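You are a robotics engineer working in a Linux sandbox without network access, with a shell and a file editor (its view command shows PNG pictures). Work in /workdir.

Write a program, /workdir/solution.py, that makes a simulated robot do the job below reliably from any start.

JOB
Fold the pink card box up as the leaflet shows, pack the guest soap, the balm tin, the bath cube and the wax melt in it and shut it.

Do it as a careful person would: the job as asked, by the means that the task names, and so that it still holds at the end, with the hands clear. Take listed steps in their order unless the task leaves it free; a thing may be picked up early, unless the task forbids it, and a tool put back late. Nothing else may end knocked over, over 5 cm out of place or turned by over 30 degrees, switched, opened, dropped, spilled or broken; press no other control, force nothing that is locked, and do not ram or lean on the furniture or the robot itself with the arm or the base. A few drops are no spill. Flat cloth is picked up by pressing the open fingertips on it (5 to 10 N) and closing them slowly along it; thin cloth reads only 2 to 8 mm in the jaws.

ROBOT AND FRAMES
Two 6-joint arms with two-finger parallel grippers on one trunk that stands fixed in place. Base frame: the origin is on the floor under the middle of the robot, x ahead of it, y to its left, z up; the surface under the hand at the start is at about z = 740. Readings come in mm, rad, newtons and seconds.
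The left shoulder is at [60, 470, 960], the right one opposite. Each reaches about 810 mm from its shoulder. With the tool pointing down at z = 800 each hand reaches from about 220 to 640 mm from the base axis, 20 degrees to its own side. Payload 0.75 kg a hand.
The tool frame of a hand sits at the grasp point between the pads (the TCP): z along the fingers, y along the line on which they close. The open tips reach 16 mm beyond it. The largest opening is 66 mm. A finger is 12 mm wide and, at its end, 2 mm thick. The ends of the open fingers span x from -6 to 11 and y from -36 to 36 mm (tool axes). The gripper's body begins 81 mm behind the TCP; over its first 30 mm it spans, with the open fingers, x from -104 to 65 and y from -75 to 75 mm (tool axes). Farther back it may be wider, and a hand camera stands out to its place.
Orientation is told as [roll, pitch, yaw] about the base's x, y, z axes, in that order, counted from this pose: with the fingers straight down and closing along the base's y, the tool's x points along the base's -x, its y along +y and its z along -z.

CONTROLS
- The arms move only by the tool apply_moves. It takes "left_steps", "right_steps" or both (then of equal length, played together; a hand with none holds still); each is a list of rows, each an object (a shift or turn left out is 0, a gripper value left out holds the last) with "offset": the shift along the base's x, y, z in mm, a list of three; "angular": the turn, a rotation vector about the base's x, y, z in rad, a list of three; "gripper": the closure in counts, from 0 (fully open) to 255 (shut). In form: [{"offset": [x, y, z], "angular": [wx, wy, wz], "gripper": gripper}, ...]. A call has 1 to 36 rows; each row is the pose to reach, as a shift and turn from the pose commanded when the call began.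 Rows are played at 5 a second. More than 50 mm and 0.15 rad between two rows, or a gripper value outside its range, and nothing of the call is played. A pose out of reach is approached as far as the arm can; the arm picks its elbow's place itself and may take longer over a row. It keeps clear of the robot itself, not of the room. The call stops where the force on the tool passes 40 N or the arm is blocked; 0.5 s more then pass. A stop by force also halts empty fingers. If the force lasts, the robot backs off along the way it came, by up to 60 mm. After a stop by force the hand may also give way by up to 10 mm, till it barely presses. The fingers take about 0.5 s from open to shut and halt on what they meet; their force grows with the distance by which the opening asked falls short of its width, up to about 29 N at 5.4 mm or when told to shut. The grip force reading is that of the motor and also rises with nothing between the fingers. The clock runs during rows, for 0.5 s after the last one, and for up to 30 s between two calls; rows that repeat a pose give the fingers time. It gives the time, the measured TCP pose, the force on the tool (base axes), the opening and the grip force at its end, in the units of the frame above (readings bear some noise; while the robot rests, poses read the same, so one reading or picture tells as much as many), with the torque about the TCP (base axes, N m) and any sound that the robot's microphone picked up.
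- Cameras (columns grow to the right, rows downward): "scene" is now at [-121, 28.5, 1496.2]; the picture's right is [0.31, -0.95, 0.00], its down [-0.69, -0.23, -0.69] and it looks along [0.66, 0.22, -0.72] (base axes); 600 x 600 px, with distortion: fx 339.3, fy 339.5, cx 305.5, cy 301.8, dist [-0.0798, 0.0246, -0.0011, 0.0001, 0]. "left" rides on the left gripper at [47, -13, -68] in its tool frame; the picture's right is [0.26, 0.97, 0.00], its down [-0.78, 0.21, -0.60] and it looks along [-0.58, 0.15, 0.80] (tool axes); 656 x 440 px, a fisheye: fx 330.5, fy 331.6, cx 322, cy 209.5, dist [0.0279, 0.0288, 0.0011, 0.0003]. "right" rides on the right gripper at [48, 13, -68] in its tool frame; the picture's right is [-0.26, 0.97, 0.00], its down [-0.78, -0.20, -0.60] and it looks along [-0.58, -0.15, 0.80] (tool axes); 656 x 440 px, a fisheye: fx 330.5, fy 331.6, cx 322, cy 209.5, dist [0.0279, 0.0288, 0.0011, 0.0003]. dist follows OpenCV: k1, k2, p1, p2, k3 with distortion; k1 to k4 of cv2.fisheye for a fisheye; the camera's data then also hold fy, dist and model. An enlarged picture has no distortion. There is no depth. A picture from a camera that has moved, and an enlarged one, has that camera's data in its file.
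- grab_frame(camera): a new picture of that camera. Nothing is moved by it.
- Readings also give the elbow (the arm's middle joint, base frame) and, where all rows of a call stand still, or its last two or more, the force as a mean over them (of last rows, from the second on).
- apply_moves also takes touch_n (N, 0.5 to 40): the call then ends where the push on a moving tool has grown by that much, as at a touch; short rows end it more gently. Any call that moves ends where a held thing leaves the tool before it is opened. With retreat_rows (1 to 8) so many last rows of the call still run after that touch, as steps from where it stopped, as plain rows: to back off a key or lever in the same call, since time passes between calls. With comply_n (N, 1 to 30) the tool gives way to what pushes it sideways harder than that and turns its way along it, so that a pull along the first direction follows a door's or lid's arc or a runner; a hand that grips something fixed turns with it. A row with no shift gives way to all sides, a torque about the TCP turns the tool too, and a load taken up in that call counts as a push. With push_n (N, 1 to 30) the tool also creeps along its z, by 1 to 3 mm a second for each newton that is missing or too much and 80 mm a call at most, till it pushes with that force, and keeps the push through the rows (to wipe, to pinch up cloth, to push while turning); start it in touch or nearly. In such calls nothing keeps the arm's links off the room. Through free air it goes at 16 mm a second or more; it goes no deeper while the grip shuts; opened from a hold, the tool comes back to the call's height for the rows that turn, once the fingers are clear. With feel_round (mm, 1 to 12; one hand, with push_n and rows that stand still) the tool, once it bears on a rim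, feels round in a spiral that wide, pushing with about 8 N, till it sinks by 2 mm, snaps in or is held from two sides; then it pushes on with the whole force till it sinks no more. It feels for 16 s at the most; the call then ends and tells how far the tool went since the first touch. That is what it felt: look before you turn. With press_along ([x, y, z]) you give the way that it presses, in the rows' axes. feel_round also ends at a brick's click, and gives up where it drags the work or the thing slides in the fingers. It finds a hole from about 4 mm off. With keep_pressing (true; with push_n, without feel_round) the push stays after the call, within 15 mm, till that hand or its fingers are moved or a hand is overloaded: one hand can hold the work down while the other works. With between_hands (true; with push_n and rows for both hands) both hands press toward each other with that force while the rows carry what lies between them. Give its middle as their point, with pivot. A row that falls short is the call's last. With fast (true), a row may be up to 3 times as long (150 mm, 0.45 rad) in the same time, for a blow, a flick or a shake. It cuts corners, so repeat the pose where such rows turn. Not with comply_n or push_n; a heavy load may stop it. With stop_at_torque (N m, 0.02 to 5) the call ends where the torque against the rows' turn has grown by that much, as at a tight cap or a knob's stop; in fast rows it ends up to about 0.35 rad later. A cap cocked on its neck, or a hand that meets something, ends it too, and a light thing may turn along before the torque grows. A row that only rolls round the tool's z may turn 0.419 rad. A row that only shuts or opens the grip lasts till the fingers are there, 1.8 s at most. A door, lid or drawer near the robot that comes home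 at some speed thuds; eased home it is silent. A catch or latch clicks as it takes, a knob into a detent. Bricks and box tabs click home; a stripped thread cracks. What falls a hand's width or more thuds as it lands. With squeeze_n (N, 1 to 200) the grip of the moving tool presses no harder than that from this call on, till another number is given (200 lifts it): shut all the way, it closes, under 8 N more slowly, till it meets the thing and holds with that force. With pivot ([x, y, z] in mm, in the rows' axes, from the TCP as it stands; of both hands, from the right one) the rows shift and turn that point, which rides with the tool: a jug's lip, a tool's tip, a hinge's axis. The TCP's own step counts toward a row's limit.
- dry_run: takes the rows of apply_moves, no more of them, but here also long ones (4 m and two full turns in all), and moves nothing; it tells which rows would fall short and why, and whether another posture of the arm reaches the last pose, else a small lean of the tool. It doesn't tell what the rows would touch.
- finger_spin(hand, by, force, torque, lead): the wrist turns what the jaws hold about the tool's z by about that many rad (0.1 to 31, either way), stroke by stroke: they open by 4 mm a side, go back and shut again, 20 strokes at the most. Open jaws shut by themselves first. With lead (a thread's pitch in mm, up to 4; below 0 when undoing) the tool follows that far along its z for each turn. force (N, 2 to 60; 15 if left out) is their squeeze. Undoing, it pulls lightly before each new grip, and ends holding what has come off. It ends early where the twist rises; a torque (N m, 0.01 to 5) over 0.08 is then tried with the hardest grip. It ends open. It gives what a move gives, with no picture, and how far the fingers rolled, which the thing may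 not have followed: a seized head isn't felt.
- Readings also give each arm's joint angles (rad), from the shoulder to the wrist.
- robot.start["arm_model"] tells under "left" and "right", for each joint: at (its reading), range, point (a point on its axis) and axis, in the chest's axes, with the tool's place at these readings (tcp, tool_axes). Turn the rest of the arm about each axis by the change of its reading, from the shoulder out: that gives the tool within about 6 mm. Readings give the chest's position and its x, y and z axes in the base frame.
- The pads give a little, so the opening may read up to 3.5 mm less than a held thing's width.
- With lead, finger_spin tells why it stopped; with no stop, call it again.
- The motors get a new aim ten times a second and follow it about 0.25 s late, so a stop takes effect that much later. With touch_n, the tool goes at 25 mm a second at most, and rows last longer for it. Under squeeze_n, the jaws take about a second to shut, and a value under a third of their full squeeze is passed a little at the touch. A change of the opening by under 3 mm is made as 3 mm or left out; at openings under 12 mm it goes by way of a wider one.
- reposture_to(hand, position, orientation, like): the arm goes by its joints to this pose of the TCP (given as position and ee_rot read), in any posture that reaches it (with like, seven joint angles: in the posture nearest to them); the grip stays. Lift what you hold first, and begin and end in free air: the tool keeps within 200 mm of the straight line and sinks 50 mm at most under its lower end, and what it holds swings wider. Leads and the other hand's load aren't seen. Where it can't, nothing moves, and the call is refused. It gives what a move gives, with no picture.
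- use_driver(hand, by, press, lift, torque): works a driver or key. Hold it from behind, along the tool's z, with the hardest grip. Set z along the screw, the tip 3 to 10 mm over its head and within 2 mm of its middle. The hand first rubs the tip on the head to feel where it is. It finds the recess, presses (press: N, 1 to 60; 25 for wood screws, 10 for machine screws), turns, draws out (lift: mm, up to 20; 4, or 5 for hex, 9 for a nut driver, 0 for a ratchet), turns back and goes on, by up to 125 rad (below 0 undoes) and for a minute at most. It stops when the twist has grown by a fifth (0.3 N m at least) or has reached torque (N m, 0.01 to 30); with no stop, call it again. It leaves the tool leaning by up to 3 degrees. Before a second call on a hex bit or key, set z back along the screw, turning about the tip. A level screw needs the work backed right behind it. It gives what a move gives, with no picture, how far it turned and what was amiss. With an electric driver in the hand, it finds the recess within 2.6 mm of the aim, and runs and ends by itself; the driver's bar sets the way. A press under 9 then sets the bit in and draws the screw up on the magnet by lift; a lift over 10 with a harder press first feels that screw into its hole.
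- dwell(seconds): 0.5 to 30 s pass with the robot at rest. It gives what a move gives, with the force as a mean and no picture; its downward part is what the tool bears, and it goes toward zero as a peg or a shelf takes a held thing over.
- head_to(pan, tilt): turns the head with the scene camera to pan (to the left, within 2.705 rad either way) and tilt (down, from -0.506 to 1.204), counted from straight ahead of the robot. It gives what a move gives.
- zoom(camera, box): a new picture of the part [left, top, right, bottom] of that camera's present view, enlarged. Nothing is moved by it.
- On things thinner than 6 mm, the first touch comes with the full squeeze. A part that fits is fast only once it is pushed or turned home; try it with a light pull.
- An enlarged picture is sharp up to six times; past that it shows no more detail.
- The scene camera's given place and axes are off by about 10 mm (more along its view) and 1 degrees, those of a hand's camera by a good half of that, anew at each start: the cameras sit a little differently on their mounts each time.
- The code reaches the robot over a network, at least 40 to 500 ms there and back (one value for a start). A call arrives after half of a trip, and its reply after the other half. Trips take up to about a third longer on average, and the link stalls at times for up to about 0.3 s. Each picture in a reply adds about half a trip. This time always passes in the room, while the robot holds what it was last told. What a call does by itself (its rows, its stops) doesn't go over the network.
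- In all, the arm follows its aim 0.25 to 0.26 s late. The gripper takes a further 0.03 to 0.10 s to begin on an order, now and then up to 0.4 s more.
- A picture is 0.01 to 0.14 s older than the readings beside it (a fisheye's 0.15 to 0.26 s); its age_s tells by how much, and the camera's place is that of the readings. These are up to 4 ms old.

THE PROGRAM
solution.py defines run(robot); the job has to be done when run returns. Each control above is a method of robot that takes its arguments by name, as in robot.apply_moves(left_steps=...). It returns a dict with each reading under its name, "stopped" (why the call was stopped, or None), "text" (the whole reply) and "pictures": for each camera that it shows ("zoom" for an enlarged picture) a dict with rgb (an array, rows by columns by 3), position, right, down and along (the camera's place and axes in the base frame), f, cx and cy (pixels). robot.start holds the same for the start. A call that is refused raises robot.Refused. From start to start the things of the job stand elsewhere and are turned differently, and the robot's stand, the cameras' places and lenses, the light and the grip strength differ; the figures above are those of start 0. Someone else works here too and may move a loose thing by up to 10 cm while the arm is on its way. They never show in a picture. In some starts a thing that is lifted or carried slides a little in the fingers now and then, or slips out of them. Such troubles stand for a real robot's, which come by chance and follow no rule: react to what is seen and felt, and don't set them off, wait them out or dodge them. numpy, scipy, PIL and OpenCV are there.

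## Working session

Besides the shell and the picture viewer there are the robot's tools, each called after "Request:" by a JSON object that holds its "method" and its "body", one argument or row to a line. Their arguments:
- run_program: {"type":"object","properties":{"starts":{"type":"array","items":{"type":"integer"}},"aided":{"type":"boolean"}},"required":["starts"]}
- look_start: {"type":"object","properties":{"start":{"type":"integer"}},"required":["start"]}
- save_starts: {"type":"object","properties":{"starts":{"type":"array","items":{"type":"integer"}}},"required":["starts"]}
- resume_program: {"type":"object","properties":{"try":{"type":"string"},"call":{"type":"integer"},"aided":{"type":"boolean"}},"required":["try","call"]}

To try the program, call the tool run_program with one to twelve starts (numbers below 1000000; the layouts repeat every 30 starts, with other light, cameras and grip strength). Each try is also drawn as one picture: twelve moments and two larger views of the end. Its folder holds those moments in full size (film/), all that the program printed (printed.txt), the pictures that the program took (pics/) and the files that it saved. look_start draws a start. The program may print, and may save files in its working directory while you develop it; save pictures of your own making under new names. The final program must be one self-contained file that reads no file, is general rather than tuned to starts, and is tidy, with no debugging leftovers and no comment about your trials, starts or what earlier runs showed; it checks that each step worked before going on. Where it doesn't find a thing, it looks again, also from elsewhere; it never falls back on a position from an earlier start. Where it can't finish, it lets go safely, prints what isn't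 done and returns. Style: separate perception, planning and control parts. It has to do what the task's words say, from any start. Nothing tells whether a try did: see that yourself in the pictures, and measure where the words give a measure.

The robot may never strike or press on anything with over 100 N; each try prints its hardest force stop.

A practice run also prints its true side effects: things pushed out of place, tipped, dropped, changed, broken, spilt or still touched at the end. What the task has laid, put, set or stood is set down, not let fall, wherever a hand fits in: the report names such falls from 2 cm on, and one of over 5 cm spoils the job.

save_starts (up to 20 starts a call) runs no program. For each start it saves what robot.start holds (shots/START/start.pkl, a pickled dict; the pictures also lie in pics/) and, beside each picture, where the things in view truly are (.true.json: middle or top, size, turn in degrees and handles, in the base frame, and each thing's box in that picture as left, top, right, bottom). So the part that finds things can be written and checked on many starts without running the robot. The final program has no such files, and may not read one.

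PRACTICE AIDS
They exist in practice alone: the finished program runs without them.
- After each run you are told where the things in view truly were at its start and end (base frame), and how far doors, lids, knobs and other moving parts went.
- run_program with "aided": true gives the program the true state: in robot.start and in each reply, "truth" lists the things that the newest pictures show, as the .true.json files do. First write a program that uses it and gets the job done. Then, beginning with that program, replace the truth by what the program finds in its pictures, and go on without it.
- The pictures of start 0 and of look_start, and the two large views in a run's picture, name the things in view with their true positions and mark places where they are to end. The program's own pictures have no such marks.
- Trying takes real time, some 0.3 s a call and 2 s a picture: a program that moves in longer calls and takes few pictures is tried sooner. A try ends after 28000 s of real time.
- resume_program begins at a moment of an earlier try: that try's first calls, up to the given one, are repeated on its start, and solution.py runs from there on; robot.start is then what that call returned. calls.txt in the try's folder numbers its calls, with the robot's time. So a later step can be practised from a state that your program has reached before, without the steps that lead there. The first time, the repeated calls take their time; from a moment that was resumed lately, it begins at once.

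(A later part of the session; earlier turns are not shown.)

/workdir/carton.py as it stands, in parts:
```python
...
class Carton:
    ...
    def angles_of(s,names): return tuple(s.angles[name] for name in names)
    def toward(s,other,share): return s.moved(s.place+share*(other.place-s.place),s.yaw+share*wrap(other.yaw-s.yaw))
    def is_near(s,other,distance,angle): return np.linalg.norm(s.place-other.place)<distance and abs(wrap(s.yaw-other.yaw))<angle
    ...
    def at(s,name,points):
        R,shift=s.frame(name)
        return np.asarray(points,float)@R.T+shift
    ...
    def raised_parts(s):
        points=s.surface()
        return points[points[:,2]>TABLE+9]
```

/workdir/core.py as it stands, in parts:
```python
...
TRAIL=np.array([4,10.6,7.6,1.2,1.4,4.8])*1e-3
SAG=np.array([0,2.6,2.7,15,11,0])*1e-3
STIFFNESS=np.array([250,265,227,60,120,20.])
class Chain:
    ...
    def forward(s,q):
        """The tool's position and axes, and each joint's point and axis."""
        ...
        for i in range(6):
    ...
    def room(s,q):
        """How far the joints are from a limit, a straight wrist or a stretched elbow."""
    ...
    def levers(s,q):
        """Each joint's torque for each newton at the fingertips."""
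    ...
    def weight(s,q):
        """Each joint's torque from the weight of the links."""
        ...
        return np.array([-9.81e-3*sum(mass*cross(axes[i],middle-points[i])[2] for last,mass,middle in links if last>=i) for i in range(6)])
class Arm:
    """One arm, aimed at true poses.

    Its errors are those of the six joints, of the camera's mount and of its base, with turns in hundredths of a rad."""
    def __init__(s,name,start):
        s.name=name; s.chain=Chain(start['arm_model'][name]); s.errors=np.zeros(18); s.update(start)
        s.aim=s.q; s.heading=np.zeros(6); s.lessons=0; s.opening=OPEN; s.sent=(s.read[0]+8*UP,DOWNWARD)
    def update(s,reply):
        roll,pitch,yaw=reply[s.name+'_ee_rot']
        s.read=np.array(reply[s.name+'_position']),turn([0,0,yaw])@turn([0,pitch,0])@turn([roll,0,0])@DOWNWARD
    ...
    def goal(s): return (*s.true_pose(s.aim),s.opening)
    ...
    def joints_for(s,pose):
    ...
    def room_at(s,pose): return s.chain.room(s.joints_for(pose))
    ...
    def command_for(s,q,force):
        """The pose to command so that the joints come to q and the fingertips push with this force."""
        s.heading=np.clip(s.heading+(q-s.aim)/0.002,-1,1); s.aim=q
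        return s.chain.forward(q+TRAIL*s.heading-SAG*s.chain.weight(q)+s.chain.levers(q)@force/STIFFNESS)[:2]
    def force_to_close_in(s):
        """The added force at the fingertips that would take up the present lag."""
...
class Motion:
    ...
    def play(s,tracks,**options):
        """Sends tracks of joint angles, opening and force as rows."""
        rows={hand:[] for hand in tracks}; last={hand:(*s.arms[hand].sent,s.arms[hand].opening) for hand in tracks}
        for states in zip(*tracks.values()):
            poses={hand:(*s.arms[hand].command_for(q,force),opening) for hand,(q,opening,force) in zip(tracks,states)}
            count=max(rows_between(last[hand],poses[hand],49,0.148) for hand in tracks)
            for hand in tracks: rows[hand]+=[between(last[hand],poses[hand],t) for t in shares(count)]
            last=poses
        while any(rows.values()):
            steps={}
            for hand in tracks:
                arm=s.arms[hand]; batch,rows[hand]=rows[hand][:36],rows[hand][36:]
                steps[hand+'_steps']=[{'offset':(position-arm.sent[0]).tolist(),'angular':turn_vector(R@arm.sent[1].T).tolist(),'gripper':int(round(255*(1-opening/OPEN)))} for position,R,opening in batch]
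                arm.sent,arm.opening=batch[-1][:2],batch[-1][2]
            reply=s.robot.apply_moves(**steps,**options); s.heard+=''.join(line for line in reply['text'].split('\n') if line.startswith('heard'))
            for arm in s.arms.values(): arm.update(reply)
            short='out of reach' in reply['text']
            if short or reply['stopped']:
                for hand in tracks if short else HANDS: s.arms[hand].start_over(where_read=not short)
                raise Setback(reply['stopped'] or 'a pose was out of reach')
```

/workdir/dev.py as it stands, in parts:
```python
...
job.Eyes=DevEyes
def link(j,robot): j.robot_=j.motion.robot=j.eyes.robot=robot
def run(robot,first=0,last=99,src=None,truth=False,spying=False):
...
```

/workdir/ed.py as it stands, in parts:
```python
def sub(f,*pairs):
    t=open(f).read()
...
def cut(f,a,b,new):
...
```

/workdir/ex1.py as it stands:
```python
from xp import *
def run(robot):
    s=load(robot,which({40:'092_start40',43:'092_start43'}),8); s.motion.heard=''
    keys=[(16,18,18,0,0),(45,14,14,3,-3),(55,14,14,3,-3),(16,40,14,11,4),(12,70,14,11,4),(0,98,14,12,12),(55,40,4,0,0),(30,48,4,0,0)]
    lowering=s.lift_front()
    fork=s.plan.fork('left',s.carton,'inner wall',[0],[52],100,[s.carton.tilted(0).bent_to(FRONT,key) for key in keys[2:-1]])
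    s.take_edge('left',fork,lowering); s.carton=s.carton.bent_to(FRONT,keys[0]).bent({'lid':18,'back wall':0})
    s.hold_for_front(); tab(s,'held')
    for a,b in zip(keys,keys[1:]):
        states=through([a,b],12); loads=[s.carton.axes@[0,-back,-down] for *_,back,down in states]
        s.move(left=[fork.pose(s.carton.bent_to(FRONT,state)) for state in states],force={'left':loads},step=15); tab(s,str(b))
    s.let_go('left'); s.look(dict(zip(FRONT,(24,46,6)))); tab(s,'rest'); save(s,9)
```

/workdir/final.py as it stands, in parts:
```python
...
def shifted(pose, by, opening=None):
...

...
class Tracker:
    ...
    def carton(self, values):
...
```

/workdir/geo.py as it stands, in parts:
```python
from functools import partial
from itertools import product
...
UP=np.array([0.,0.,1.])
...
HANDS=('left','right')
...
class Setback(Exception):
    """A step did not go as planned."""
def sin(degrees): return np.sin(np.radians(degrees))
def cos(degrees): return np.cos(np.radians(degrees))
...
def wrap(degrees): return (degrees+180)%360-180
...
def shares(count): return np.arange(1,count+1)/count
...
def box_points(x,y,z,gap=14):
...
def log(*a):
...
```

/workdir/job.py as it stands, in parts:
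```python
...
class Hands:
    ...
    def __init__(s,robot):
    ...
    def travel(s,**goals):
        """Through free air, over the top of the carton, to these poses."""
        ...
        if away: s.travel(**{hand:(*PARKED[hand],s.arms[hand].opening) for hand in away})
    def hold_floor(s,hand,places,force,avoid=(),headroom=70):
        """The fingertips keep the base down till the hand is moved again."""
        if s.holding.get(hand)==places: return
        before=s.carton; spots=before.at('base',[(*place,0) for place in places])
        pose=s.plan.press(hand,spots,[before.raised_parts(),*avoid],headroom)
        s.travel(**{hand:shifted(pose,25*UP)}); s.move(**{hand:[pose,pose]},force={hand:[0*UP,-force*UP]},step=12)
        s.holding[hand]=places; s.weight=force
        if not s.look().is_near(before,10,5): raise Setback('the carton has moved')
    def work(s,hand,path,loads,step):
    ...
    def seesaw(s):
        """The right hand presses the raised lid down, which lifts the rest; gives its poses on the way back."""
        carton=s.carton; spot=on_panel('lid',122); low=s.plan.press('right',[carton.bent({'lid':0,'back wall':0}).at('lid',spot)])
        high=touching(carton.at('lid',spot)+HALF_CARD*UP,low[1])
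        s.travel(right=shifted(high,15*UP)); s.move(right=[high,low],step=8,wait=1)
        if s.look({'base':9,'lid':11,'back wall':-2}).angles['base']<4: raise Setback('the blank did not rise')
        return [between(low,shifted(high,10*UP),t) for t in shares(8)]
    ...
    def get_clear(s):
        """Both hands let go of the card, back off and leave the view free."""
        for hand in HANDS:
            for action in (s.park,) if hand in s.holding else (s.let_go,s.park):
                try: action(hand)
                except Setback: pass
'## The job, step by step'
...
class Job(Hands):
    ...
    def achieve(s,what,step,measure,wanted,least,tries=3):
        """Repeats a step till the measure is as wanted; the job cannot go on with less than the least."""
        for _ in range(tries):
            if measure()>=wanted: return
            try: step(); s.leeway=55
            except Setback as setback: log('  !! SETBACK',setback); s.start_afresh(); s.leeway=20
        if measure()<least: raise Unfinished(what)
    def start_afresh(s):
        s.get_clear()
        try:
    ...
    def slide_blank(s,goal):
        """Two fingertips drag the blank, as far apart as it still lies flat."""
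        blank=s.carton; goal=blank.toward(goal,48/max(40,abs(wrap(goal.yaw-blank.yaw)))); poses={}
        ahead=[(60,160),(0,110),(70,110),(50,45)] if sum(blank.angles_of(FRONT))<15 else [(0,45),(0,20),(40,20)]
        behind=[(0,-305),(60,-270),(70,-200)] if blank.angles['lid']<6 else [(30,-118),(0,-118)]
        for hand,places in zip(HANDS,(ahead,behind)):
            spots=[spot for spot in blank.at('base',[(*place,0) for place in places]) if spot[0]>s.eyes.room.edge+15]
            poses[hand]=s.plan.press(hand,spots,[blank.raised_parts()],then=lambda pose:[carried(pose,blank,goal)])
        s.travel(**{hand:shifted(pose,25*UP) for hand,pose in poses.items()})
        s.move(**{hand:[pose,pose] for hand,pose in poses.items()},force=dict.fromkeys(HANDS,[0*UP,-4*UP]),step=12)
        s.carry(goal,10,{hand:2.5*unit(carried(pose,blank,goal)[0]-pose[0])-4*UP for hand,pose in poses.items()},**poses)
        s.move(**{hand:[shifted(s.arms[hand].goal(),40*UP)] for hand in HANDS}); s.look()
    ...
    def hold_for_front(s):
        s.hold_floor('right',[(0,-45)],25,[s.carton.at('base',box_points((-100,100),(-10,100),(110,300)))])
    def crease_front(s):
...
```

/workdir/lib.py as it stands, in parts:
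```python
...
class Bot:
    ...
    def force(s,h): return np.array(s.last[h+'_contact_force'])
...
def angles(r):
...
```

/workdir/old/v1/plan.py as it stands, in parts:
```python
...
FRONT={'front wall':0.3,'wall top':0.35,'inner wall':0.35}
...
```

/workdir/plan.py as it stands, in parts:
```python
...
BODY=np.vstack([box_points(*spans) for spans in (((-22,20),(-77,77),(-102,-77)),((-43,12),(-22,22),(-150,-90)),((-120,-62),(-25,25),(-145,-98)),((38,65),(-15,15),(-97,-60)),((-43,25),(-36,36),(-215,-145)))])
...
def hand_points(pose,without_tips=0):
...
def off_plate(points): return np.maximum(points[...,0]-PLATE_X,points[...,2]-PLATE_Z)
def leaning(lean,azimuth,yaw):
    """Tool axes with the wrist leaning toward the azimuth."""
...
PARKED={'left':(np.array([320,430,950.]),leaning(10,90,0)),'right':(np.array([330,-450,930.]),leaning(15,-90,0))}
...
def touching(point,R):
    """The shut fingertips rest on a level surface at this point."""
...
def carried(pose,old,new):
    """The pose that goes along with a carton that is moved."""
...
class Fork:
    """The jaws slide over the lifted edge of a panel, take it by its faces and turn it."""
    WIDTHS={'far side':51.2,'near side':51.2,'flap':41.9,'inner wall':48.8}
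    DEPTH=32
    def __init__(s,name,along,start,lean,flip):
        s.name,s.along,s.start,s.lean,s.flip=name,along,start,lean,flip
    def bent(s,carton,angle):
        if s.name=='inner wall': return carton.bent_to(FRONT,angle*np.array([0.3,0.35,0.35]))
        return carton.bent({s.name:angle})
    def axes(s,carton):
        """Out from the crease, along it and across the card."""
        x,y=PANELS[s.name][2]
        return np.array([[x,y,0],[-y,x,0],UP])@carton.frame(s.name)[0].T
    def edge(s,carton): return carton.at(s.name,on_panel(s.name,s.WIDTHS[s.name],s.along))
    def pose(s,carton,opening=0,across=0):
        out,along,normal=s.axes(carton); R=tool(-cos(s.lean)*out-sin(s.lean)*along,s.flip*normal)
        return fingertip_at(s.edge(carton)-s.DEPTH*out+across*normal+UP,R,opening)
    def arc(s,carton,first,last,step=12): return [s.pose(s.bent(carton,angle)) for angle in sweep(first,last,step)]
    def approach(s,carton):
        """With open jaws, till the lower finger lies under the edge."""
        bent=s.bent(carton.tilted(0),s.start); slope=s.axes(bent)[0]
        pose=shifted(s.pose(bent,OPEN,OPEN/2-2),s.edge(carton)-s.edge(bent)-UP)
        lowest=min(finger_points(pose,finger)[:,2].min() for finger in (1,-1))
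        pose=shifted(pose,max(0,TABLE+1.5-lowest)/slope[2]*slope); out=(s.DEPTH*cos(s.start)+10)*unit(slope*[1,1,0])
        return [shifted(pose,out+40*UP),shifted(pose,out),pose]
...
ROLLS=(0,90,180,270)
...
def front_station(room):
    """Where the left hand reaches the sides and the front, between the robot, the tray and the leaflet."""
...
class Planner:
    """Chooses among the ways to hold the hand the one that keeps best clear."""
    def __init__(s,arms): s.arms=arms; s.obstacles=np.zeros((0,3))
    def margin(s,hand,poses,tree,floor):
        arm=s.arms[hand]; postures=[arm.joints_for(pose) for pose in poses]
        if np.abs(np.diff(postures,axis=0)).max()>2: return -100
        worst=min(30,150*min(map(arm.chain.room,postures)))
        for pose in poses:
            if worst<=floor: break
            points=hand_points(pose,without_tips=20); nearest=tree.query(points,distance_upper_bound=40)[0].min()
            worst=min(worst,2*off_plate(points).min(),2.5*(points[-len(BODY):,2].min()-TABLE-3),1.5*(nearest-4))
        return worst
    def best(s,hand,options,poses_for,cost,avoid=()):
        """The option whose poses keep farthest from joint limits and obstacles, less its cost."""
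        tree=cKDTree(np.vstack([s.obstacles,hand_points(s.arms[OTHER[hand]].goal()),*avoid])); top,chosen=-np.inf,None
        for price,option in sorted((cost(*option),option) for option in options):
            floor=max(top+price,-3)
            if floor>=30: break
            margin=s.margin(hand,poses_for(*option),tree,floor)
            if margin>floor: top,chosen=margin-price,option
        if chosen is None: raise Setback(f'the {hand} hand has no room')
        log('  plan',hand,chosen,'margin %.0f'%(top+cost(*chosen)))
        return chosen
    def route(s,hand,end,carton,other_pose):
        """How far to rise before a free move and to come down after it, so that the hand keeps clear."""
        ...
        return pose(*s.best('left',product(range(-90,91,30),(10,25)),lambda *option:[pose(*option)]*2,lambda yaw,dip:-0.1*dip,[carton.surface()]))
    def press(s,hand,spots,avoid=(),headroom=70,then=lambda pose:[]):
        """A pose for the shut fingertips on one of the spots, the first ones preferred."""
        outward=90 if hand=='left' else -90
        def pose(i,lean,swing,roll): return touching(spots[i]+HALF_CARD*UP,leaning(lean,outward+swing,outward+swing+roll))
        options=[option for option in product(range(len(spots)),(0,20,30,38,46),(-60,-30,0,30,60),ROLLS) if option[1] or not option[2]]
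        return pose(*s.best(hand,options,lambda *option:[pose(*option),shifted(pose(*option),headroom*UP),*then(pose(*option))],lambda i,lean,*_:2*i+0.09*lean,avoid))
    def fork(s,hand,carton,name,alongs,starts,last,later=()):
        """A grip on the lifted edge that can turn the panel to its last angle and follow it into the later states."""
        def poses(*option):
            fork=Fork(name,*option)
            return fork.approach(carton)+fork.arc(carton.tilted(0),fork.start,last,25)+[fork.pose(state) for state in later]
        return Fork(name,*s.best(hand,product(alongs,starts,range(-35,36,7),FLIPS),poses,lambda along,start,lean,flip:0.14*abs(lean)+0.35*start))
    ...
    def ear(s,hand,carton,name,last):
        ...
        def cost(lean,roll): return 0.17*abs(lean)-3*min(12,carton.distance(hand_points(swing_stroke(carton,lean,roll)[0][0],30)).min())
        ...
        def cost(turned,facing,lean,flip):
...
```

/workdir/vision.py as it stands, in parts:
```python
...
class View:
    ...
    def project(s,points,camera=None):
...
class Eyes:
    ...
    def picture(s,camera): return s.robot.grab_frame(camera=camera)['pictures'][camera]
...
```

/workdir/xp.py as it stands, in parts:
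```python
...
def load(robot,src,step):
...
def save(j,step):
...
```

View /workdir/tmp/a.png

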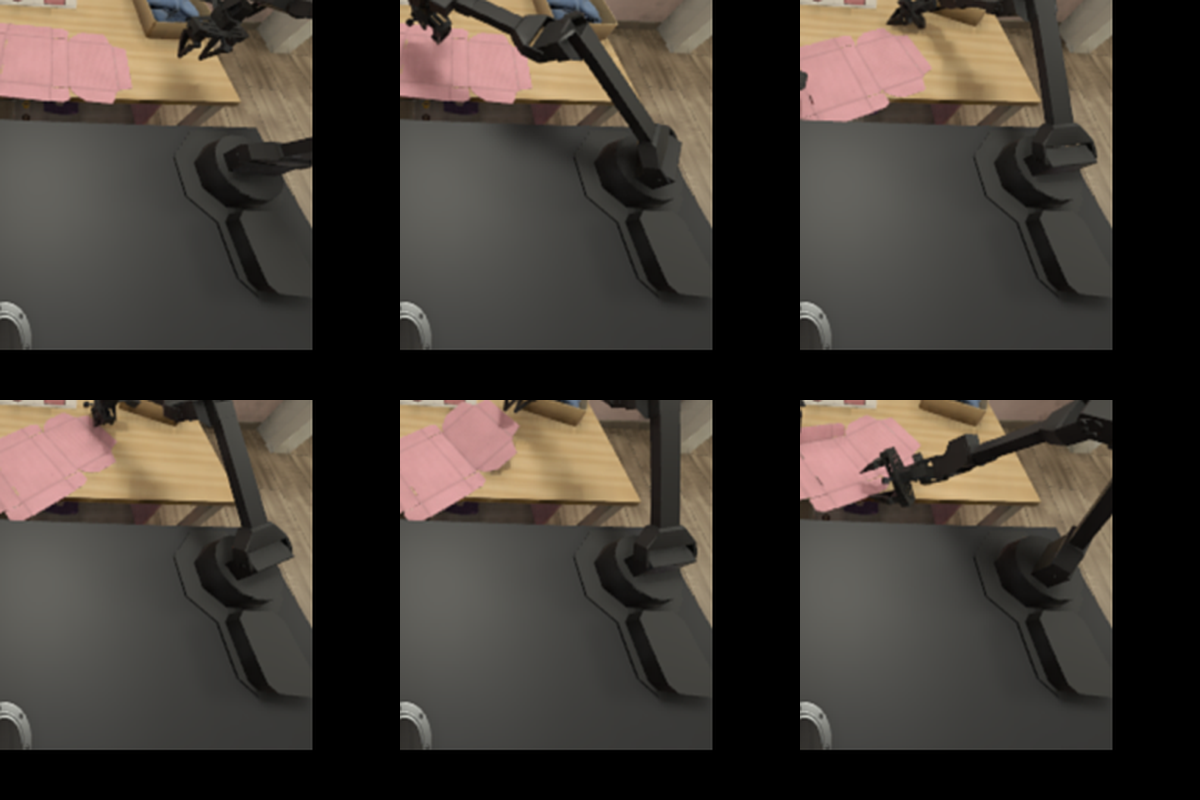

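```bash
cd /workdir; cat > tmp/ob.py <<'E'
import sys; sys.path.insert(0,'/workdir')
from dev import *
from PIL import Image
ims=[]
for r in sys.argv[1:]:
    j=pickle.load(open(glob.glob(f'/workdir/runs/{r}*/ck_1.pkl')[0],'rb')); v=j.eyes.wide
    im=cv2.resize(v.picture['rgb'],None,fx=2,fy=2,interpolation=cv2.INTER_CUBIC)
    o=j.eyes.room.obstacles; o=o[o[:,2]==TABLE+25]-25*UP
    for p in v.project(o): cv2.circle(im,tuple(np.int32(p*2+.5)),1,(0,255,0),-1)
    ims.append(im[260:660,100:1100])
Image.fromarray(np.vstack(ims)).save('/workdir/tmp/a.png')
E
python3 tmp/ob.py 092_start40 092_start41 092_start43; sed -n 1,22p runs/092_start40/log.txt; grep -h -o '"name": "[a-z ]*basket"[^}]*' shots/*/pics/000_scene.true.json | head -3
```

```text
== 0 call 0 t 0
  calibration [1.2 0.9 0.8 0.8 0.8 1.2 0.8 0.9 0.7 0.9 0.4 1.2]
  room edge 305.0 leaflet 690.0 tray [498.2 257.2 748. ] 170.0 right 167 (437,-44,-4.9) 
  gauge d(-0.9,6.5,0.6) 
== 1 call 34 t 97.8
  plan left (0, 20, 30, 90) margin 30
  plan right (0, 46, -60, 90) margin 26
    42 (359,-48,21.3)   
  plan left (0, 0, 0, 0) margin 30
  plan right (0, 20, -30, 0) margin 30
    51 (382,-47,27.8)   
  plan left (0, 0, 0, 0) margin 30
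  plan right (0, 0, 0, 0) margin 30
    56 (396,-42,32.1)   
  plan left (0, 0, 0, 0) margin 30
  plan right (0, 0, 0, 0) margin 30
    61 (401,-41,33.4)   
== 2 call 61 t 154.1
  plan left (2, 46, 30, 180) margin 20
    65 (401,-41,33.4)   
  plan right (30,) margin 30
    72 (401,-40,33.3) L=4  
"name": "returns basket", "centre": [685.0, 485.0, 782.0], "size": [290.0, 220.0, 85.0], "yaw": 0.0, "tilt": 0, "foot_top_z": [740.0, 825.0], "box": [250, 260, 322, 320]
"name": "returns basket", "centre": [635.0, 435.0, 782.0], "size": [290.0, 220.0, 85.0], "yaw": 0.0, "tilt": 0, "foot_top_z": [740.0, 825.0], "box": [178, 229, 257, 297]
"name": "returns basket", "centre": [685.0, 485.0, 782.0], "size": [290.0, 220.0, 85.0], "yaw": 0.0, "tilt": 0, "foot_top_z": [740.0, 825.0], "box": [188, 226, 279, 300]
```

View /workdir/tmp/a.png

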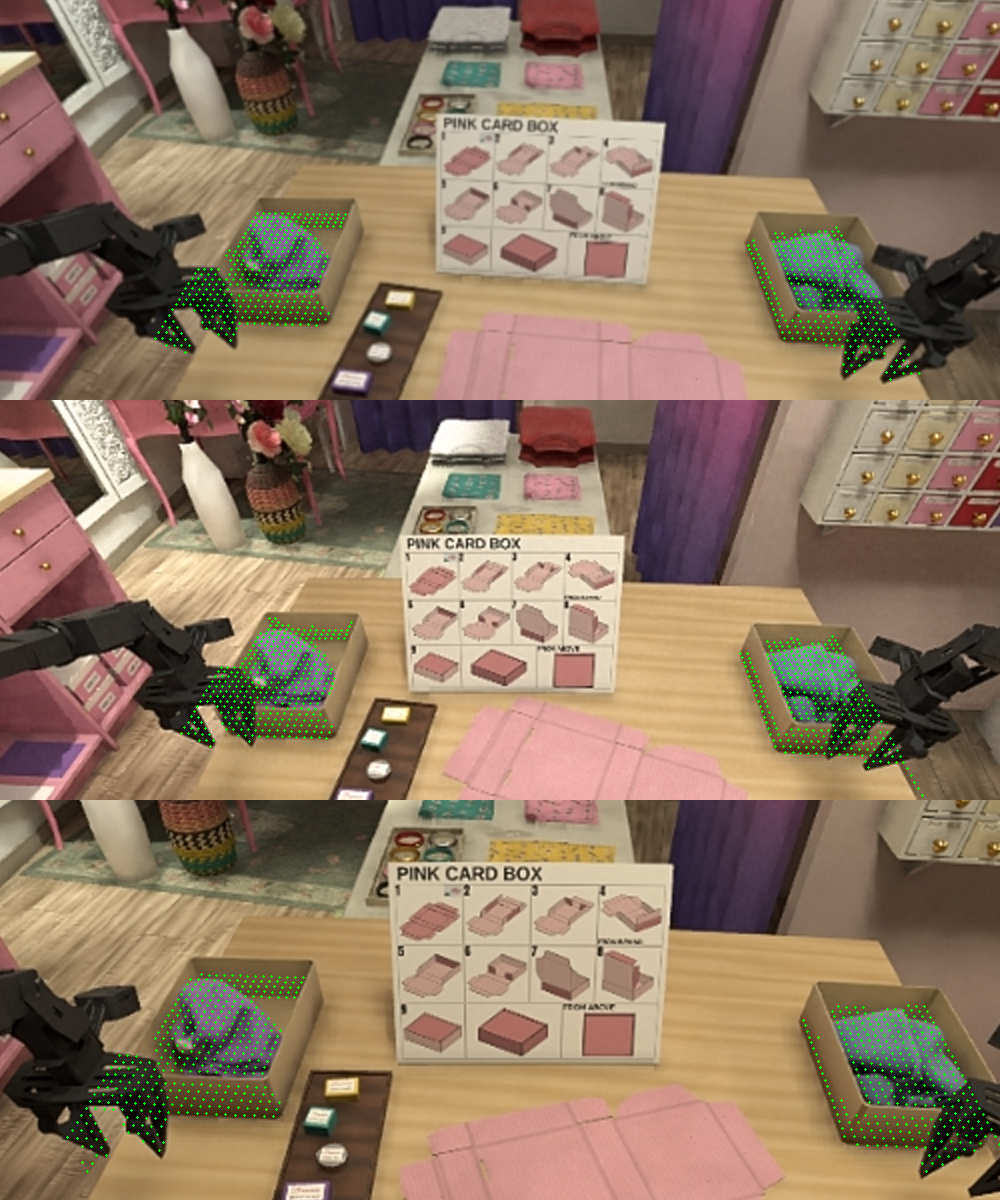

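```bash
cd /workdir; cat > tmp/o2.py <<'E'
import sys; sys.path.insert(0,'/workdir')
from dev import *
j=pickle.load(open('/workdir/runs/092_start40/ck_1.pkl','rb'))
blank=j.carton; goal=front_station(j.eyes.room); print(goal.place,goal.yaw)
spot=blank.at('base',[0,-305,0]); pose=touching(spot+HALF_CARD*UP,leaning(46,-150,-60))
arm=j.arms['right']
def dist(p): return np.linalg.norm(np.maximum(np.abs(p-[685,-558,782])-[145,110,43],0),axis=-1)
for t in np.linspace(0,1,6):
    p=carried(pose,blank,blank.toward(goal,t)); P=hand_points(p); d=dist(P); q=arm.joints_for(p); pts=arm.chain.forward(q)[2]
    print(t,p[0].round(),d.min().round(),P[d.argmin()].round(),q.round(2),pts[2].round(),pts[4].round())
for lean,swing in ((0,0),(20,0),(30,0)):
  for roll in ROLLS:
    p=touching(spot+HALF_CARD*UP,leaning(lean,-90+swing,-90+swing+roll)); e=carried(p,blank,goal)
    tree=cKDTree(j.plan.obstacles)
    print(lean,roll,[round(arm.room_at(x),2) for x in (p,shifted(p,70*UP),e)],[tree.query(hand_points(x))[0].min().round() for x in (p,e)])
E
python3 tmp/o2.py; sed -n 33,44p runs/092_start40/calls.txt; ls runs/092_start40/pics | head -40 | tr '\n' ' '; python3 -c "
from PIL import Image
import glob
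f=sorted(glob.glob('runs/092_start40/film/*.png'))
W=Image.new('RGB',(1200,800))
for i,k in enumerate([2,3,4,5,6,7]):
    im=Image.open(f[k]); W.paste(im.crop((300,100,520,320)).resize((400,400),Image.LANCZOS),(i%3*400,i//3*400))
W.save('tmp/a.png')"
```

```text
[405. -40.] 35
0.0 [ 402. -355.  755.] 125.0 [ 416. -486.  841.] [ 0.19  0.5   2.56  2.81  0.7  -1.45] [ 253. -433. 1195.] [ 277. -428.  896.]
0.2 [ 439. -356.  755.] 71.0 [ 471. -483.  841.] [ 0.09  0.53  2.4   2.45  0.61 -1.29] [ 262. -451. 1189.] [ 325. -445.  895.]
0.4 [ 476. -351.  755.] 22.0 [ 520. -479.  832.] [ 0.05  0.58  2.21  2.08  0.57 -1.06] [ 275. -460. 1178.] [ 376. -455.  895.]
0.6000000000000001 [ 512. -340.  755.] 0.0 [ 547. -496.  822.] [ 0.04  0.65  2.01  1.73  0.59 -0.8 ] [ 290. -462. 1162.] [ 427. -457.  895.]
0.8 [ 546. -324.  755.] 0.0 [ 603. -472.  822.] [ 0.05  0.74  1.79  1.45  0.66 -0.58] [ 306. -459. 1141.] [ 478. -451.  895.]
1.0 [ 578. -301.  755.] 5.0 [ 652. -449.  830.] [ 0.07  0.85  1.54  1.23  0.76 -0.41] [ 324. -451. 1114.] [ 528. -437.  895.]
0 0 [np.float64(0.47), np.float64(0.68), np.float64(0.27)] [np.float64(108.0), np.float64(82.0)]
0 90 [np.float64(0.48), np.float64(0.68), np.float64(0.27)] [np.float64(109.0), np.float64(64.0)]
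0 180 [np.float64(0.48), np.float64(0.68), np.float64(0.28)] [np.float64(126.0), np.float64(86.0)]
0 270 [np.float64(0.32), np.float64(0.32), np.float64(0.2)] [np.float64(131.0), np.float64(88.0)]
20 0 [np.float64(0.46), np.float64(0.63), np.float64(0.11)] [np.float64(67.0), np.float64(46.0)]
20 90 [np.float64(0.46), np.float64(0.63), np.float64(0.1)] [np.float64(69.0), np.float64(39.0)]
20 180 [np.float64(0.46), np.float64(0.63), np.float64(0.12)] [np.float64(97.0), np.float64(72.0)]
20 270 [np.float64(0.22), np.float64(0.06), np.float64(0.12)] [np.float64(108.0), np.float64(66.0)]
30 0 [np.float64(0.55), np.float64(0.69), np.float64(-0.04)] [np.float64(50.0), np.float64(27.0)]
30 90 [np.float64(0.54), np.float64(0.68), np.float64(-0.06)] [np.float64(48.0), np.float64(35.0)]
30 180 [np.float64(0.55), np.float64(0.69), np.float64(-0.02)] [np.float64(83.0), np.float64(68.0)]
30 270 [np.float64(0.53), np.float64(0.32), np.float64(-0.02)] [np.float64(96.0), np.float64(46.0)]
33 97.8 s apply_moves
34 98.0 s zoom
35 106.2 s apply_moves
36 107.3 s apply_moves
37 108.8 s apply_moves
38 114.8 s apply_moves
39 116.0 s apply_moves
40 116.2 s zoom
41 118.0 s zoom
42 118.5 s zoom
43 126.7 s apply_moves
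44 128.9 s apply_moves
000_left.json 000_left.png 000_right.json 000_right.png 000_scene.json 000_scene.png 004_scene.json 004_scene.png 005_zoom.json 005_zoom.png 009_left.json 009_left.png 012_left.json 012_left.png 014_left.json 014_left.png 017_left.json 017_left.png 019_left.json 019_left.png 022_left.json 022_left.png 028_right.json 028_right.png 032_right.json 032_right.png 035_right.json 035_right.png 038_right.json 038_right.png 041_right.json 041_right.png 044_right.json 044_right.png 047_zoom.json 047_zoom.png 055_zoom.json 055_zoom.png 056_zoom.json 056_zoom.png 
```

View /workdir/tmp/a.png

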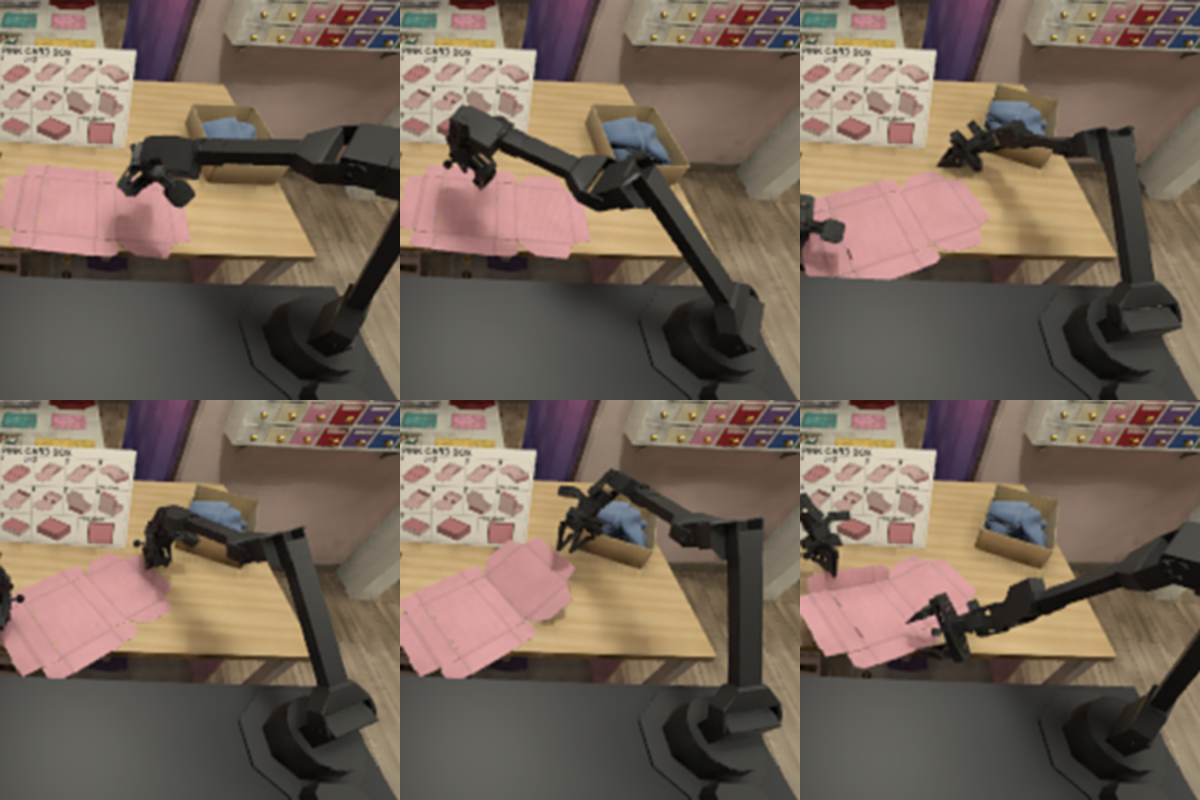

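```bash
cd /workdir; awk '/^== 12/{p=1} p' runs/092_start37/log.txt | grep -v text | head -20; cat > tmp/o3.py <<'E'
import sys; sys.path.insert(0,'/workdir')
from dev import *
for r in sys.argv[1:]:
    s=pickle.load(open(f'/workdir/runs/{r}/ck_12.pkl','rb'))
    for h in HANDS: s.arms[h].aim=s.arms[h].joints_for(PARKED[h])
    swept=[hand_points(pose) for pose in s.plan.ear('right',s.carton,'far back ear',162)[0]]
    spots=s.carton.at('base',[(-a,-122,0) for a in (20,35,50)])
    p=s.plan.press('left',spots,[s.carton.raised_parts(),*swept],0); arm=s.arms['left']
    q=arm.joints_for(p); pos,R,pts,_=arm.chain.forward(q); P=hand_points(p); P2=hand_points((pos,R,0))
    print(r,s.eyes.room.edge,p[0].round(),'z',p[1][:,2].round(2),'x',p[1][:,0].round(2),q.round(2),'elbow',pts[2].round(),'wrist',pts[4].round(),'offplate',off_plate(P).min().round(),P[off_plate(P).argmin()].round(),off_plate(P2).min().round())
E
python3 tmp/o3.py 092_start37 092_start41 083_start34 083_start35 076_start121 074_start110 074_start75; grep -l "robot's body" runs/*/log.txt
```

```text
== 12 call 170 t 389.0
  plan right (45, 10, 0, 1) margin 30
  plan left (2, 38, 60, 180) margin 13
  !! SETBACK a pose was out of reach
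    181 (418,19,-25.1)    nw~
  plan left (0, -1) margin 30
    grip left 8.4 lag 2.8
    186 (411,0,-22.0)   
  plan right (45, 10, 0, 1) margin 30
  plan left (2, 38, 60, 180) margin 13
  !! SETBACK a pose was out of reach
    195 (406,11,-22.6) L=17   nbe~ nw~
  !! SETBACK a pose was out of reach
    202 (412,16,-27.3) L=13 ERR d(1.8,10.2,-4.1)   nw~
!! UNFINISHED folding the far back ear
092_start37 255.0 [314. -90. 762.] z [ 0.5 -0.3 -0.8] x [-0.7  0.4 -0.6] [ 1.3  0.9  1.2 -1.   0.6  1.4] elbow [ 126.  200. 1088.] wrist [184. -36. 913.] offplate 25.0 [201. -66. 860.] 8.0
092_start41 250.0 [311. -91. 762.] z [ 0.5 -0.3 -0.8] x [-0.7  0.4 -0.6] [ 1.3  0.9  1.3 -0.8  0.6  1.4] elbow [ 138.  205. 1092.] wrist [208. -29. 918.] offplate 23.0 [199. -67. 860.] 25.0
083_start34 255.0 [310. -89. 762.] z [ 0.5 -0.3 -0.8] x [-0.7  0.4 -0.6] [ 1.3  0.9  1.3 -0.8  0.6  1.4] elbow [ 142.  210. 1098.] wrist [214. -19. 918.] offplate 21.0 [197. -66. 860.] 26.0
083_start35 305.0 [312. -91. 762.] z [ 0.5 -0.3 -0.8] x [-0.7  0.4 -0.6] [ 1.3  0.9  1.3 -0.8  0.6  1.4] elbow [ 142.  209. 1097.] wrist [215. -23. 922.] offplate 24.0 [200. -67. 860.] 30.0
076_start121 255.0 [307. -89. 762.] z [ 0.5 -0.3 -0.8] x [-0.7  0.4 -0.6] [ 1.3  0.9  1.3 -0.9  0.6  1.4] elbow [ 137.  206. 1094.] wrist [204. -26. 916.] offplate 18.0 [194. -65. 860.] 22.0
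074_start110 300.0 [307. -88. 762.] z [ 0.5 -0.3 -0.8] x [-0.7  0.4 -0.6] [ 1.3  0.9  1.3 -0.9  0.6  1.3] elbow [ 130.  205. 1095.] wrist [192. -27. 915.] offplate 19.0 [195. -64. 860.] 10.0
074_start75 250.0 [310. -94. 758.] z [ 0.4 -0.2 -0.9] x [0.5 0.9 0. ] [ 1.3  1.   1.1 -0.6  0.7 -0.4] elbow [ 143.  201. 1079.] wrist [220. -47. 928.] offplate 7.0 [ 178. -157.  850.] 9.0
runs/018_start0/log.txt
runs/030_start0/log.txt
runs/031_start0/log.txt
runs/053_start0/log.txt
runs/063_start14/log.txt
runs/065_start12/log.txt
runs/083_start37/log.txt
runs/092_start37/log.txt
```

```bash
cd /workdir; cat >> tmp/o3.py <<'E'
    qc=q+TRAIL*0-SAG*arm.chain.weight(q)+arm.chain.levers(q)@(-22*UP)/STIFFNESS; pos,R,pts,_=arm.chain.forward(qc); P=hand_points((pos,R,0))[-len(BODY):]
    d=np.hypot(np.maximum(P[:,0]-180,0),np.maximum(P[:,2]-833,0)); print('      cmd',pos.round(),pts[4].round(),off_plate(P).min().round(),d.min().round(),P[d.argmin()].round(),BODY[d.argmin()].round())
E
sed -i 's/^from dev import \*/from dev import *\nfrom core import */' tmp/o3.py; python3 tmp/o3.py 092_start37 092_start41 083_start34 083_start35 076_start121 074_start110 074_start75 | grep cmd; grep -B3 "robot's body" runs/063_start14/log.txt runs/065_start12/log.txt runs/083_start37/log.txt | cut -c1-220 | head -30
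```

```text
      cmd [296. -86. 737.] [183. -30. 892.] -5.0 0.0 [178. -61. 829.] [  25.  -36. -145.]
      cmd [306. -78. 733.] [206. -23. 897.] 15.0 19.0 [198. -61. 839.] [  25.  -36. -145.]
      cmd [309. -63. 730.] [213. -13. 898.] 16.0 24.0 [198. -46. 848.] [  25.  -36. -157.]
      cmd [312. -66. 735.] [214. -17. 902.] 18.0 27.0 [205. -52. 842.] [  25.  -36. -145.]
      cmd [307. -67. 733.] [202. -20. 896.] 10.0 15.0 [190. -51. 844.] [  25.  -36. -157.]
      cmd [294. -78. 734.] [190. -21. 894.] -0.0 2.0 [182. -52. 832.] [  25.  -36. -145.]
      cmd [301. -86. 730.] [218. -42. 906.] -4.0 0.0 [ 177. -157.  827.] [-120.  -25. -122.]
runs/063_start14/log.txt-    109 (373,-46,28.0) fs=89 ffe=-38 fbe=-38  
runs/063_start14/log.txt-== 6 call 109 t 279.6
runs/063_start14/log.txt-  plan left (10, -80, 1) margin 8
runs/063_start14/log.txt:  text: left hand out of reach, approached as far as the arm can: row 3 (row 3: the arm would meet the robot's body; short by 4.0 mm and 0.0 rad)
--
runs/065_start12/log.txt-  plan right (0, 20, 30, 0) margin 26
runs/065_start12/log.txt-    91 (364,-59,29.3)   
runs/065_start12/log.txt-  plan left (10, 150) margin -0
runs/065_start12/log.txt:  text: left hand out of reach, approached as far as the arm can: row 2 (row 2: the arm would meet the robot's body; short by 20.0 mm and 0.0 rad)
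--
runs/083_start37/log.txt-  plan right (0, 30, 0, 90) margin 30
runs/083_start37/log.txt-    95 (365,-85,29.7)   
runs/083_start37/log.txt-  plan left (10, 90, 150) margin 8
runs/083_start37/log.txt:  text: left hand out of reach, approached as far as the arm can: row 1 (row 1: the arm would meet the robot's body; short by 12.0 mm and 0.0 rad)
```

```bash
cd /workdir; cat ed.py; cp plan.py old/plan_092.py; cp job.py old/job_092.py; cp core.py old/core_092.py; python3 - <<'E'
from ed import *
sub('core.py',
("""        return s.chain.forward(q+TRAIL*s.heading-SAG*s.chain.weight(q)+s.chain.levers(q)@force/STIFFNESS)[:2]
""","""        return s.chain.command(q,force,s.heading)
"""),
("""class Arm:
""","""    def command(s,q,force,heading=0):
        \"\"\"The pose to command so that the joints, heading this way, come to q and the fingertips push with this force.\"\"\"
        return s.forward(q+TRAIL*heading-SAG*s.weight(q)+s.levers(q)@force/STIFFNESS)[:2]
class Arm:
"""),
("""        \"\"\"The pose to command so that the joints come to q and the fingertips push with this force.\"\"\"
        s.heading""","""        s.heading"""),
("raise Setback(reply['stopped'] or 'a pose was out of reach')","raise OutOfReach('a pose was out of reach') if short else Setback(reply['stopped'])"))
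sub('geo.py',("def sin(degrees)","class OutOfReach(Setback):\n    \"\"\"The robot would not take a pose.\"\"\"\ndef sin(degrees)"),("from functools","from collections import Counter\nfrom functools"))
sub('plan.py',
("""    def __init__(s,arms): s.arms=arms; s.obstacles=np.zeros((0,3))
    def margin(s,hand,poses,tree,floor):
""","""    def __init__(s,arms): s.arms=arms; s.obstacles=np.zeros((0,3)); s.latest={}; s.refused=Counter()
    def margin(s,hand,poses,tree,floor,weight):
        \"\"\"The least room on the way; the robot checks its own body against the command, which lies lower under a weight.\"\"\"
"""),
("        for pose in poses:\n            if worst<=floor: break\n","        for pose,q in zip(poses,postures):\n            if worst<=floor: break\n"),
("""            worst=min(worst,2*off_plate(points).min(),2.5*""","""            position,R=arm.chain.command(q,-weight*UP); plate=min(off_plate(points).min(),off_plate(BODY@R.T+position).min()+3)
            worst=min(worst,2*plate,2.5*"""),
("def best(s,hand,options,poses_for,cost,avoid=()):","def best(s,hand,options,poses_for,cost,avoid=(),weight=0):"),
("sorted((cost(*option),option) for option in options)","sorted((cost(*option)+12*s.refused[hand,option],option) for option in options)"),
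("s.margin(hand,poses_for(*option),tree,floor)","s.margin(hand,poses_for(*option),tree,floor,weight)"),
("        return chosen\n    def route","        s.latest[hand]=chosen\n        return chosen\n    def shun_latest(s): s.refused.update(s.latest.items())\n    def route"),
("def press(s,hand,spots,avoid=(),headroom=70,then=lambda pose:[]):","def press(s,hand,spots,weight,avoid=(),headroom=70,then=lambda pose:[]):"),
("lambda i,lean,*_:2*i+0.09*lean,avoid))","lambda i,lean,*_:2*i+0.09*lean,avoid,weight))"),
("""    DEPTH=32
""",""),
("s.name,s.along,s.start,s.lean,s.flip=name,along,start,lean,flip","s.name,s.along,s.start,s.lean,s.flip=name,along,start,lean,flip; s.depth=32"),
("s.edge(carton)-s.DEPTH*out","s.edge(carton)-s.depth*out"),("(s.DEPTH*cos","(s.depth*cos"),
("    def arc(s,carton,first","""    def measure_depth(s,carton,pose):
        \"\"\"The card may have slid away from the closing jaws.\"\"\"
        s.depth=np.clip(s.depth+(s.pose(carton)[0]-pose[0])@s.axes(carton)[0],15,36)
    def arc(s,carton,first"""))
sub('job.py',
("def hold_floor(s,hand,places,force,avoid=(),headroom=70):","def hold_floor(s,hand,places,force,avoid=(),headroom=70,slip=10):"),
("s.plan.press(hand,spots,[before.raised_parts(),*avoid],headroom)","s.plan.press(hand,spots,force,[before.raised_parts(),*avoid],headroom)"),
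("is_near(before,10,5)","is_near(before,slip,5)"),
(".at('lid',spot)])\n",".at('lid',spot)],5)\n"),
("box_points((-100,100),(-10,100),(110,300)))])","box_points((-100,100),(-10,100),(110,300)))],slip=20)"),
("except Setback as setback: log('  !! SETBACK',setback); s.start_afresh(); s.leeway=20","""except Setback as setback:
                log('  !! SETBACK',setback)
                if isinstance(setback,OutOfReach): s.plan.shun_latest()
                s.start_afresh(); s.leeway=20"""))
cut('job.py',"        blank=s.carton; goal=blank.toward(goal,48","        s.travel(**{hand:shifted(pose,25*UP) for hand,pose in poses","""        blank=s.carton; goal,poses=s.plan.slide(blank,goal,s.eyes.room.edge)
""")
sub('plan.py',("    def fork(s,hand,carton","""    def slide(s,blank,goal,edge):
        \"\"\"How far toward the goal the blank can be dragged at once, and where the fingertips press for it.\"\"\"
        ahead=[(60,160),(0,110),(70,110),(50,45)] if sum(blank.angles_of(FRONT))<15 else [(0,45),(0,20),(40,20)]
        behind=[(0,-305),(60,-270),(70,-200)] if blank.angles['lid']<6 else [(30,-118),(0,-118)]
        def pose(hand,places,stops):
            spots=[spot for spot in blank.at('base',[(*place,0) for place in places]) if spot[0]>edge+15]
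            return s.press(hand,spots,4,[blank.raised_parts()],then=lambda pose:[carried(pose,blank,stop) for stop in stops])
        for share in (1,0.6,0.3):
            stops=[blank.toward(goal,t*share*48/max(40,abs(wrap(goal.yaw-blank.yaw)))) for t in shares(5)]
            with suppress(Setback): return stops[-1],{hand:pose(hand,places,stops) for hand,places in zip(HANDS,(ahead,behind))}
        raise Setback('the hands have no room to drag the blank')
    def fork(s,hand,carton"""))
sub('geo.py',("from functools","from contextlib import suppress\nfrom functools"))
sub('job.py',("""                try: action(hand)
                except Setback: pass""","""                with suppress(Setback): action(hand)"""))
sub('dev.py',("def link(j,robot): ","def link(j,robot): j.plan.__dict__.setdefault('latest',{}); j.plan.__dict__.setdefault('refused',Counter()); "))
E
grep -n "DEPTH" *.py | grep -v final; grep -n -A6 "def slide_blank" job.py; sed -i "s/s.hold_for_front(); tab(s,'held')/s.hold_for_front(); fork.measure_depth(s.carton,s.arms['left'].goal()); tab(s,f'held {fork.depth:.1f}')/" ex1.py; python3 tmp/o3.py 2>&1 | tail -1; cat fall.sh freal.sh
```

```text
def sub(f,*pairs):
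    t=open(f).read()
    for a,b in pairs:
        assert t.count(a)==1,(f,a,t.count(a)); t=t.replace(a,b)
    open(f,'w').write(t)
def cut(f,a,b,new):
    t=open(f).read(); i=t.index(a); j=t.index(b,i+1) if b else len(t); open(f,'w').write(t[:i]+new+t[j:])
122:    def slide_blank(s,goal):
123-        """Two fingertips drag the blank, as far apart as it still lies flat."""
124-        blank=s.carton; goal,poses=s.plan.slide(blank,goal,s.eyes.room.edge)
125-        s.travel(**{hand:shifted(pose,25*UP) for hand,pose in poses.items()})
126-        s.move(**{hand:[pose,pose] for hand,pose in poses.items()},force=dict.fromkeys(HANDS,[0*UP,-4*UP]),step=12)
127-        s.carry(goal,10,{hand:2.5*unit(carried(pose,blank,goal)[0]-pose[0])-4*UP for hand,pose in poses.items()},**poses)
128-        s.move(**{hand:[shifted(s.arms[hand].goal(),40*UP)] for hand in HANDS}); s.look()
export OMP_NUM_THREADS=1 OPENBLAS_NUM_THREADS=1; cd /workdir
python3 fake.py $(seq 0 2 28) > tmp/fa.txt 2>&1 &
python3 fake.py $(seq 1 2 29) > tmp/fb.txt 2>&1; wait; cat tmp/fa.txt tmp/fb.txt | sort -n | cut -c1-200 | sed 's/ cpu [0-9]*//'
export OMP_NUM_THREADS=1 OPENBLAS_NUM_THREADS=1; cd /workdir
L=${L:-$(ls runs/*/ck_1.pkl | sed 's/.*start//; s/\/.*//' | sort -nu | awk '$1>=30')}
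python3 fake.py $(echo $L | tr ' ' '\n' | awk 'NR%2') > tmp/fa.txt 2>&1 &
python3 fake.py $(echo $L | tr ' ' '\n' | awk 'NR%2==0') > tmp/fb.txt 2>&1; wait; cat tmp/fa.txt tmp/fb.txt | sort -n | cut -c1-170 | sed 's/ cpu [0-9]*//; s/ T [0-9.]*//'
```

Request:
{"method": "resume_program", "body": {
  "try": "092_start40",
  "call": 138,
  "aided": true
}}

```text
start 40: the program ran to its end; ended at 393 s after 31 calls; force stops 0; side effects: jeans basket was pushed out of place; treat box is still touched; picture: runs/094_start40/film.png
truly, at the start (base frame, mm): pink card box middle [436.0, -37.0, 741.0], turned 176.0 degrees; guest soap middle [401.0, 294.0, 757.0], turned -95.0 degrees; pink card box inside top [436.0, -39.0, 743.0], turned 176.0 degrees; balm tin middle [465.0, 262.0, 755.0], turned -99.0 degrees; bath cube middle [534.0, 281.0, 758.0], turned -106.0 degrees; wax melt middle [599.0, 251.0, 755.0], turned -93.0 degrees; treat tray middle [497.0, 263.0, 745.0], turned -99.0 degrees; pink card box right side middle [314.0, -28.0, 741.0], turned to -0.0 degrees (shut 90.0, open 0.0); pink card box right back ear middle [307.0, -135.0, 741.0], turned to 0.0 degrees (shut 90.0, open 0.0); pink card box back wall middle [428.0, -144.0, 741.0], turned to -0.0 degrees (shut 90.0, open 0.0); pink card box right front ear middle [322.0, 79.0, 741.0], turned to -0.0 degrees (shut 90.0, open 0.0); pink card box inner wall middle [448.0, 127.0, 741.0], turned to -0.0 degrees (shut 90.0, open 0.0); pink card box right lid wing middle [309.0, -241.0, 741.0], turned to 0.0 degrees (shut 90.0, open 0.0); pink card box front wall middle [444.0, 70.0, 741.0], turned to -0.0 degrees (shut 90.0, open 0.0); pink card box lid middle [421.0,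 -246.0, 741.0], turned to 0.0 degrees (shut 90.0, open 0.0); pink card box wall top middle [446.0, 99.0, 741.0], turned to -0.0 degrees (shut 90.0, open 0.0)
truly, at the end (base frame, mm): pink card box middle [395.0, -44.0, 741.0], turned -146.0 degrees; guest soap middle [401.0, 294.0, 757.0], turned -95.0 degrees; pink card box inside top [396.0, -45.0, 743.0], turned -146.0 degrees; balm tin middle [465.0, 262.0, 755.0], turned -99.0 degrees; bath cube middle [534.0, 281.0, 758.0], turned -106.0 degrees; wax melt middle [599.0, 251.0, 755.0], turned -93.0 degrees; pink card box back wall middle [454.0, -133.0, 741.0], turned to 0.1 degrees (shut 90.0, open 0.0); pink card box inner wall middle [317.0, 72.0, 788.0], turned to 6.7 degrees (shut 90.0, open 0.0); pink card box wall top middle [322.0, 65.0, 761.0], turned to 48.5 degrees (shut 90.0, open 0.0); pink card box right side middle [312.0, -99.0, 767.0], turned to 82.4 degrees (shut 90.0, open 0.0); pink card box front wall middle [336.0, 44.0, 750.0], turned to 18.4 degrees (shut 90.0, open 0.0); pink card box left side middle [478.0, 12.0, 767.0], turned to 82.2 degrees (shut 90.0, open 0.0); pink card box left front ear middle [407.0, 66.0, 771.0], turned to 77.4 degrees (shut 90.0, open 0.0); pink card box right back ear middle [353.0, -193.0, 764.0], turned to -37.8 degrees (shut 90.0, open 0.0); pink card box left back ear middle [548.0, -63.0, 764.0], turned to -36.9 degrees (shut 90.0, open 0.0); pink card box right front ear middle [288.0, -14.0, 771.0], turned to 78.2 degrees (shut 90.0, open 0.0)
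truly, parts that move: pink card box right side turns from 90 (shut) to 0 (open) degrees: -0 at the start, -0 to 83.8 on the way, 82.4 at the end; pink card box right back ear turns from 90 (shut) to 0 (open) degrees: 0 at the start, -37.8 to 0 on the way, -37.8 at the end; pink card box back wall turns from 90 (shut) to 0 (open) degrees: -0 at the start, -2.5 to 0.9 on the way, 0.1 at the end; pink card box right front ear turns from 90 (shut) to 0 (open) degrees: -0 at the start, -0 to 83.6 on the way, 78.2 at the end; pink card box inner wall turns from 90 (shut) to 0 (open) degrees: -0 at the start, -0 to 19.1 on the way, 6.7 at the end; pink card box right lid wing turns from 90 (shut) to 0 (open) degrees: 0 at the start, 0 to 0 on the way, 0 at the end; pink card box front wall turns from 90 (shut) to 0 (open) degrees: -0 at the start, -0.1 to 60.4 on the way, 18.4 at the end; pink card box lid turns from 90 (shut) to 0 (open) degrees: 0 at the start, 0 to 22.2 on the way, 15.6 at the end
```

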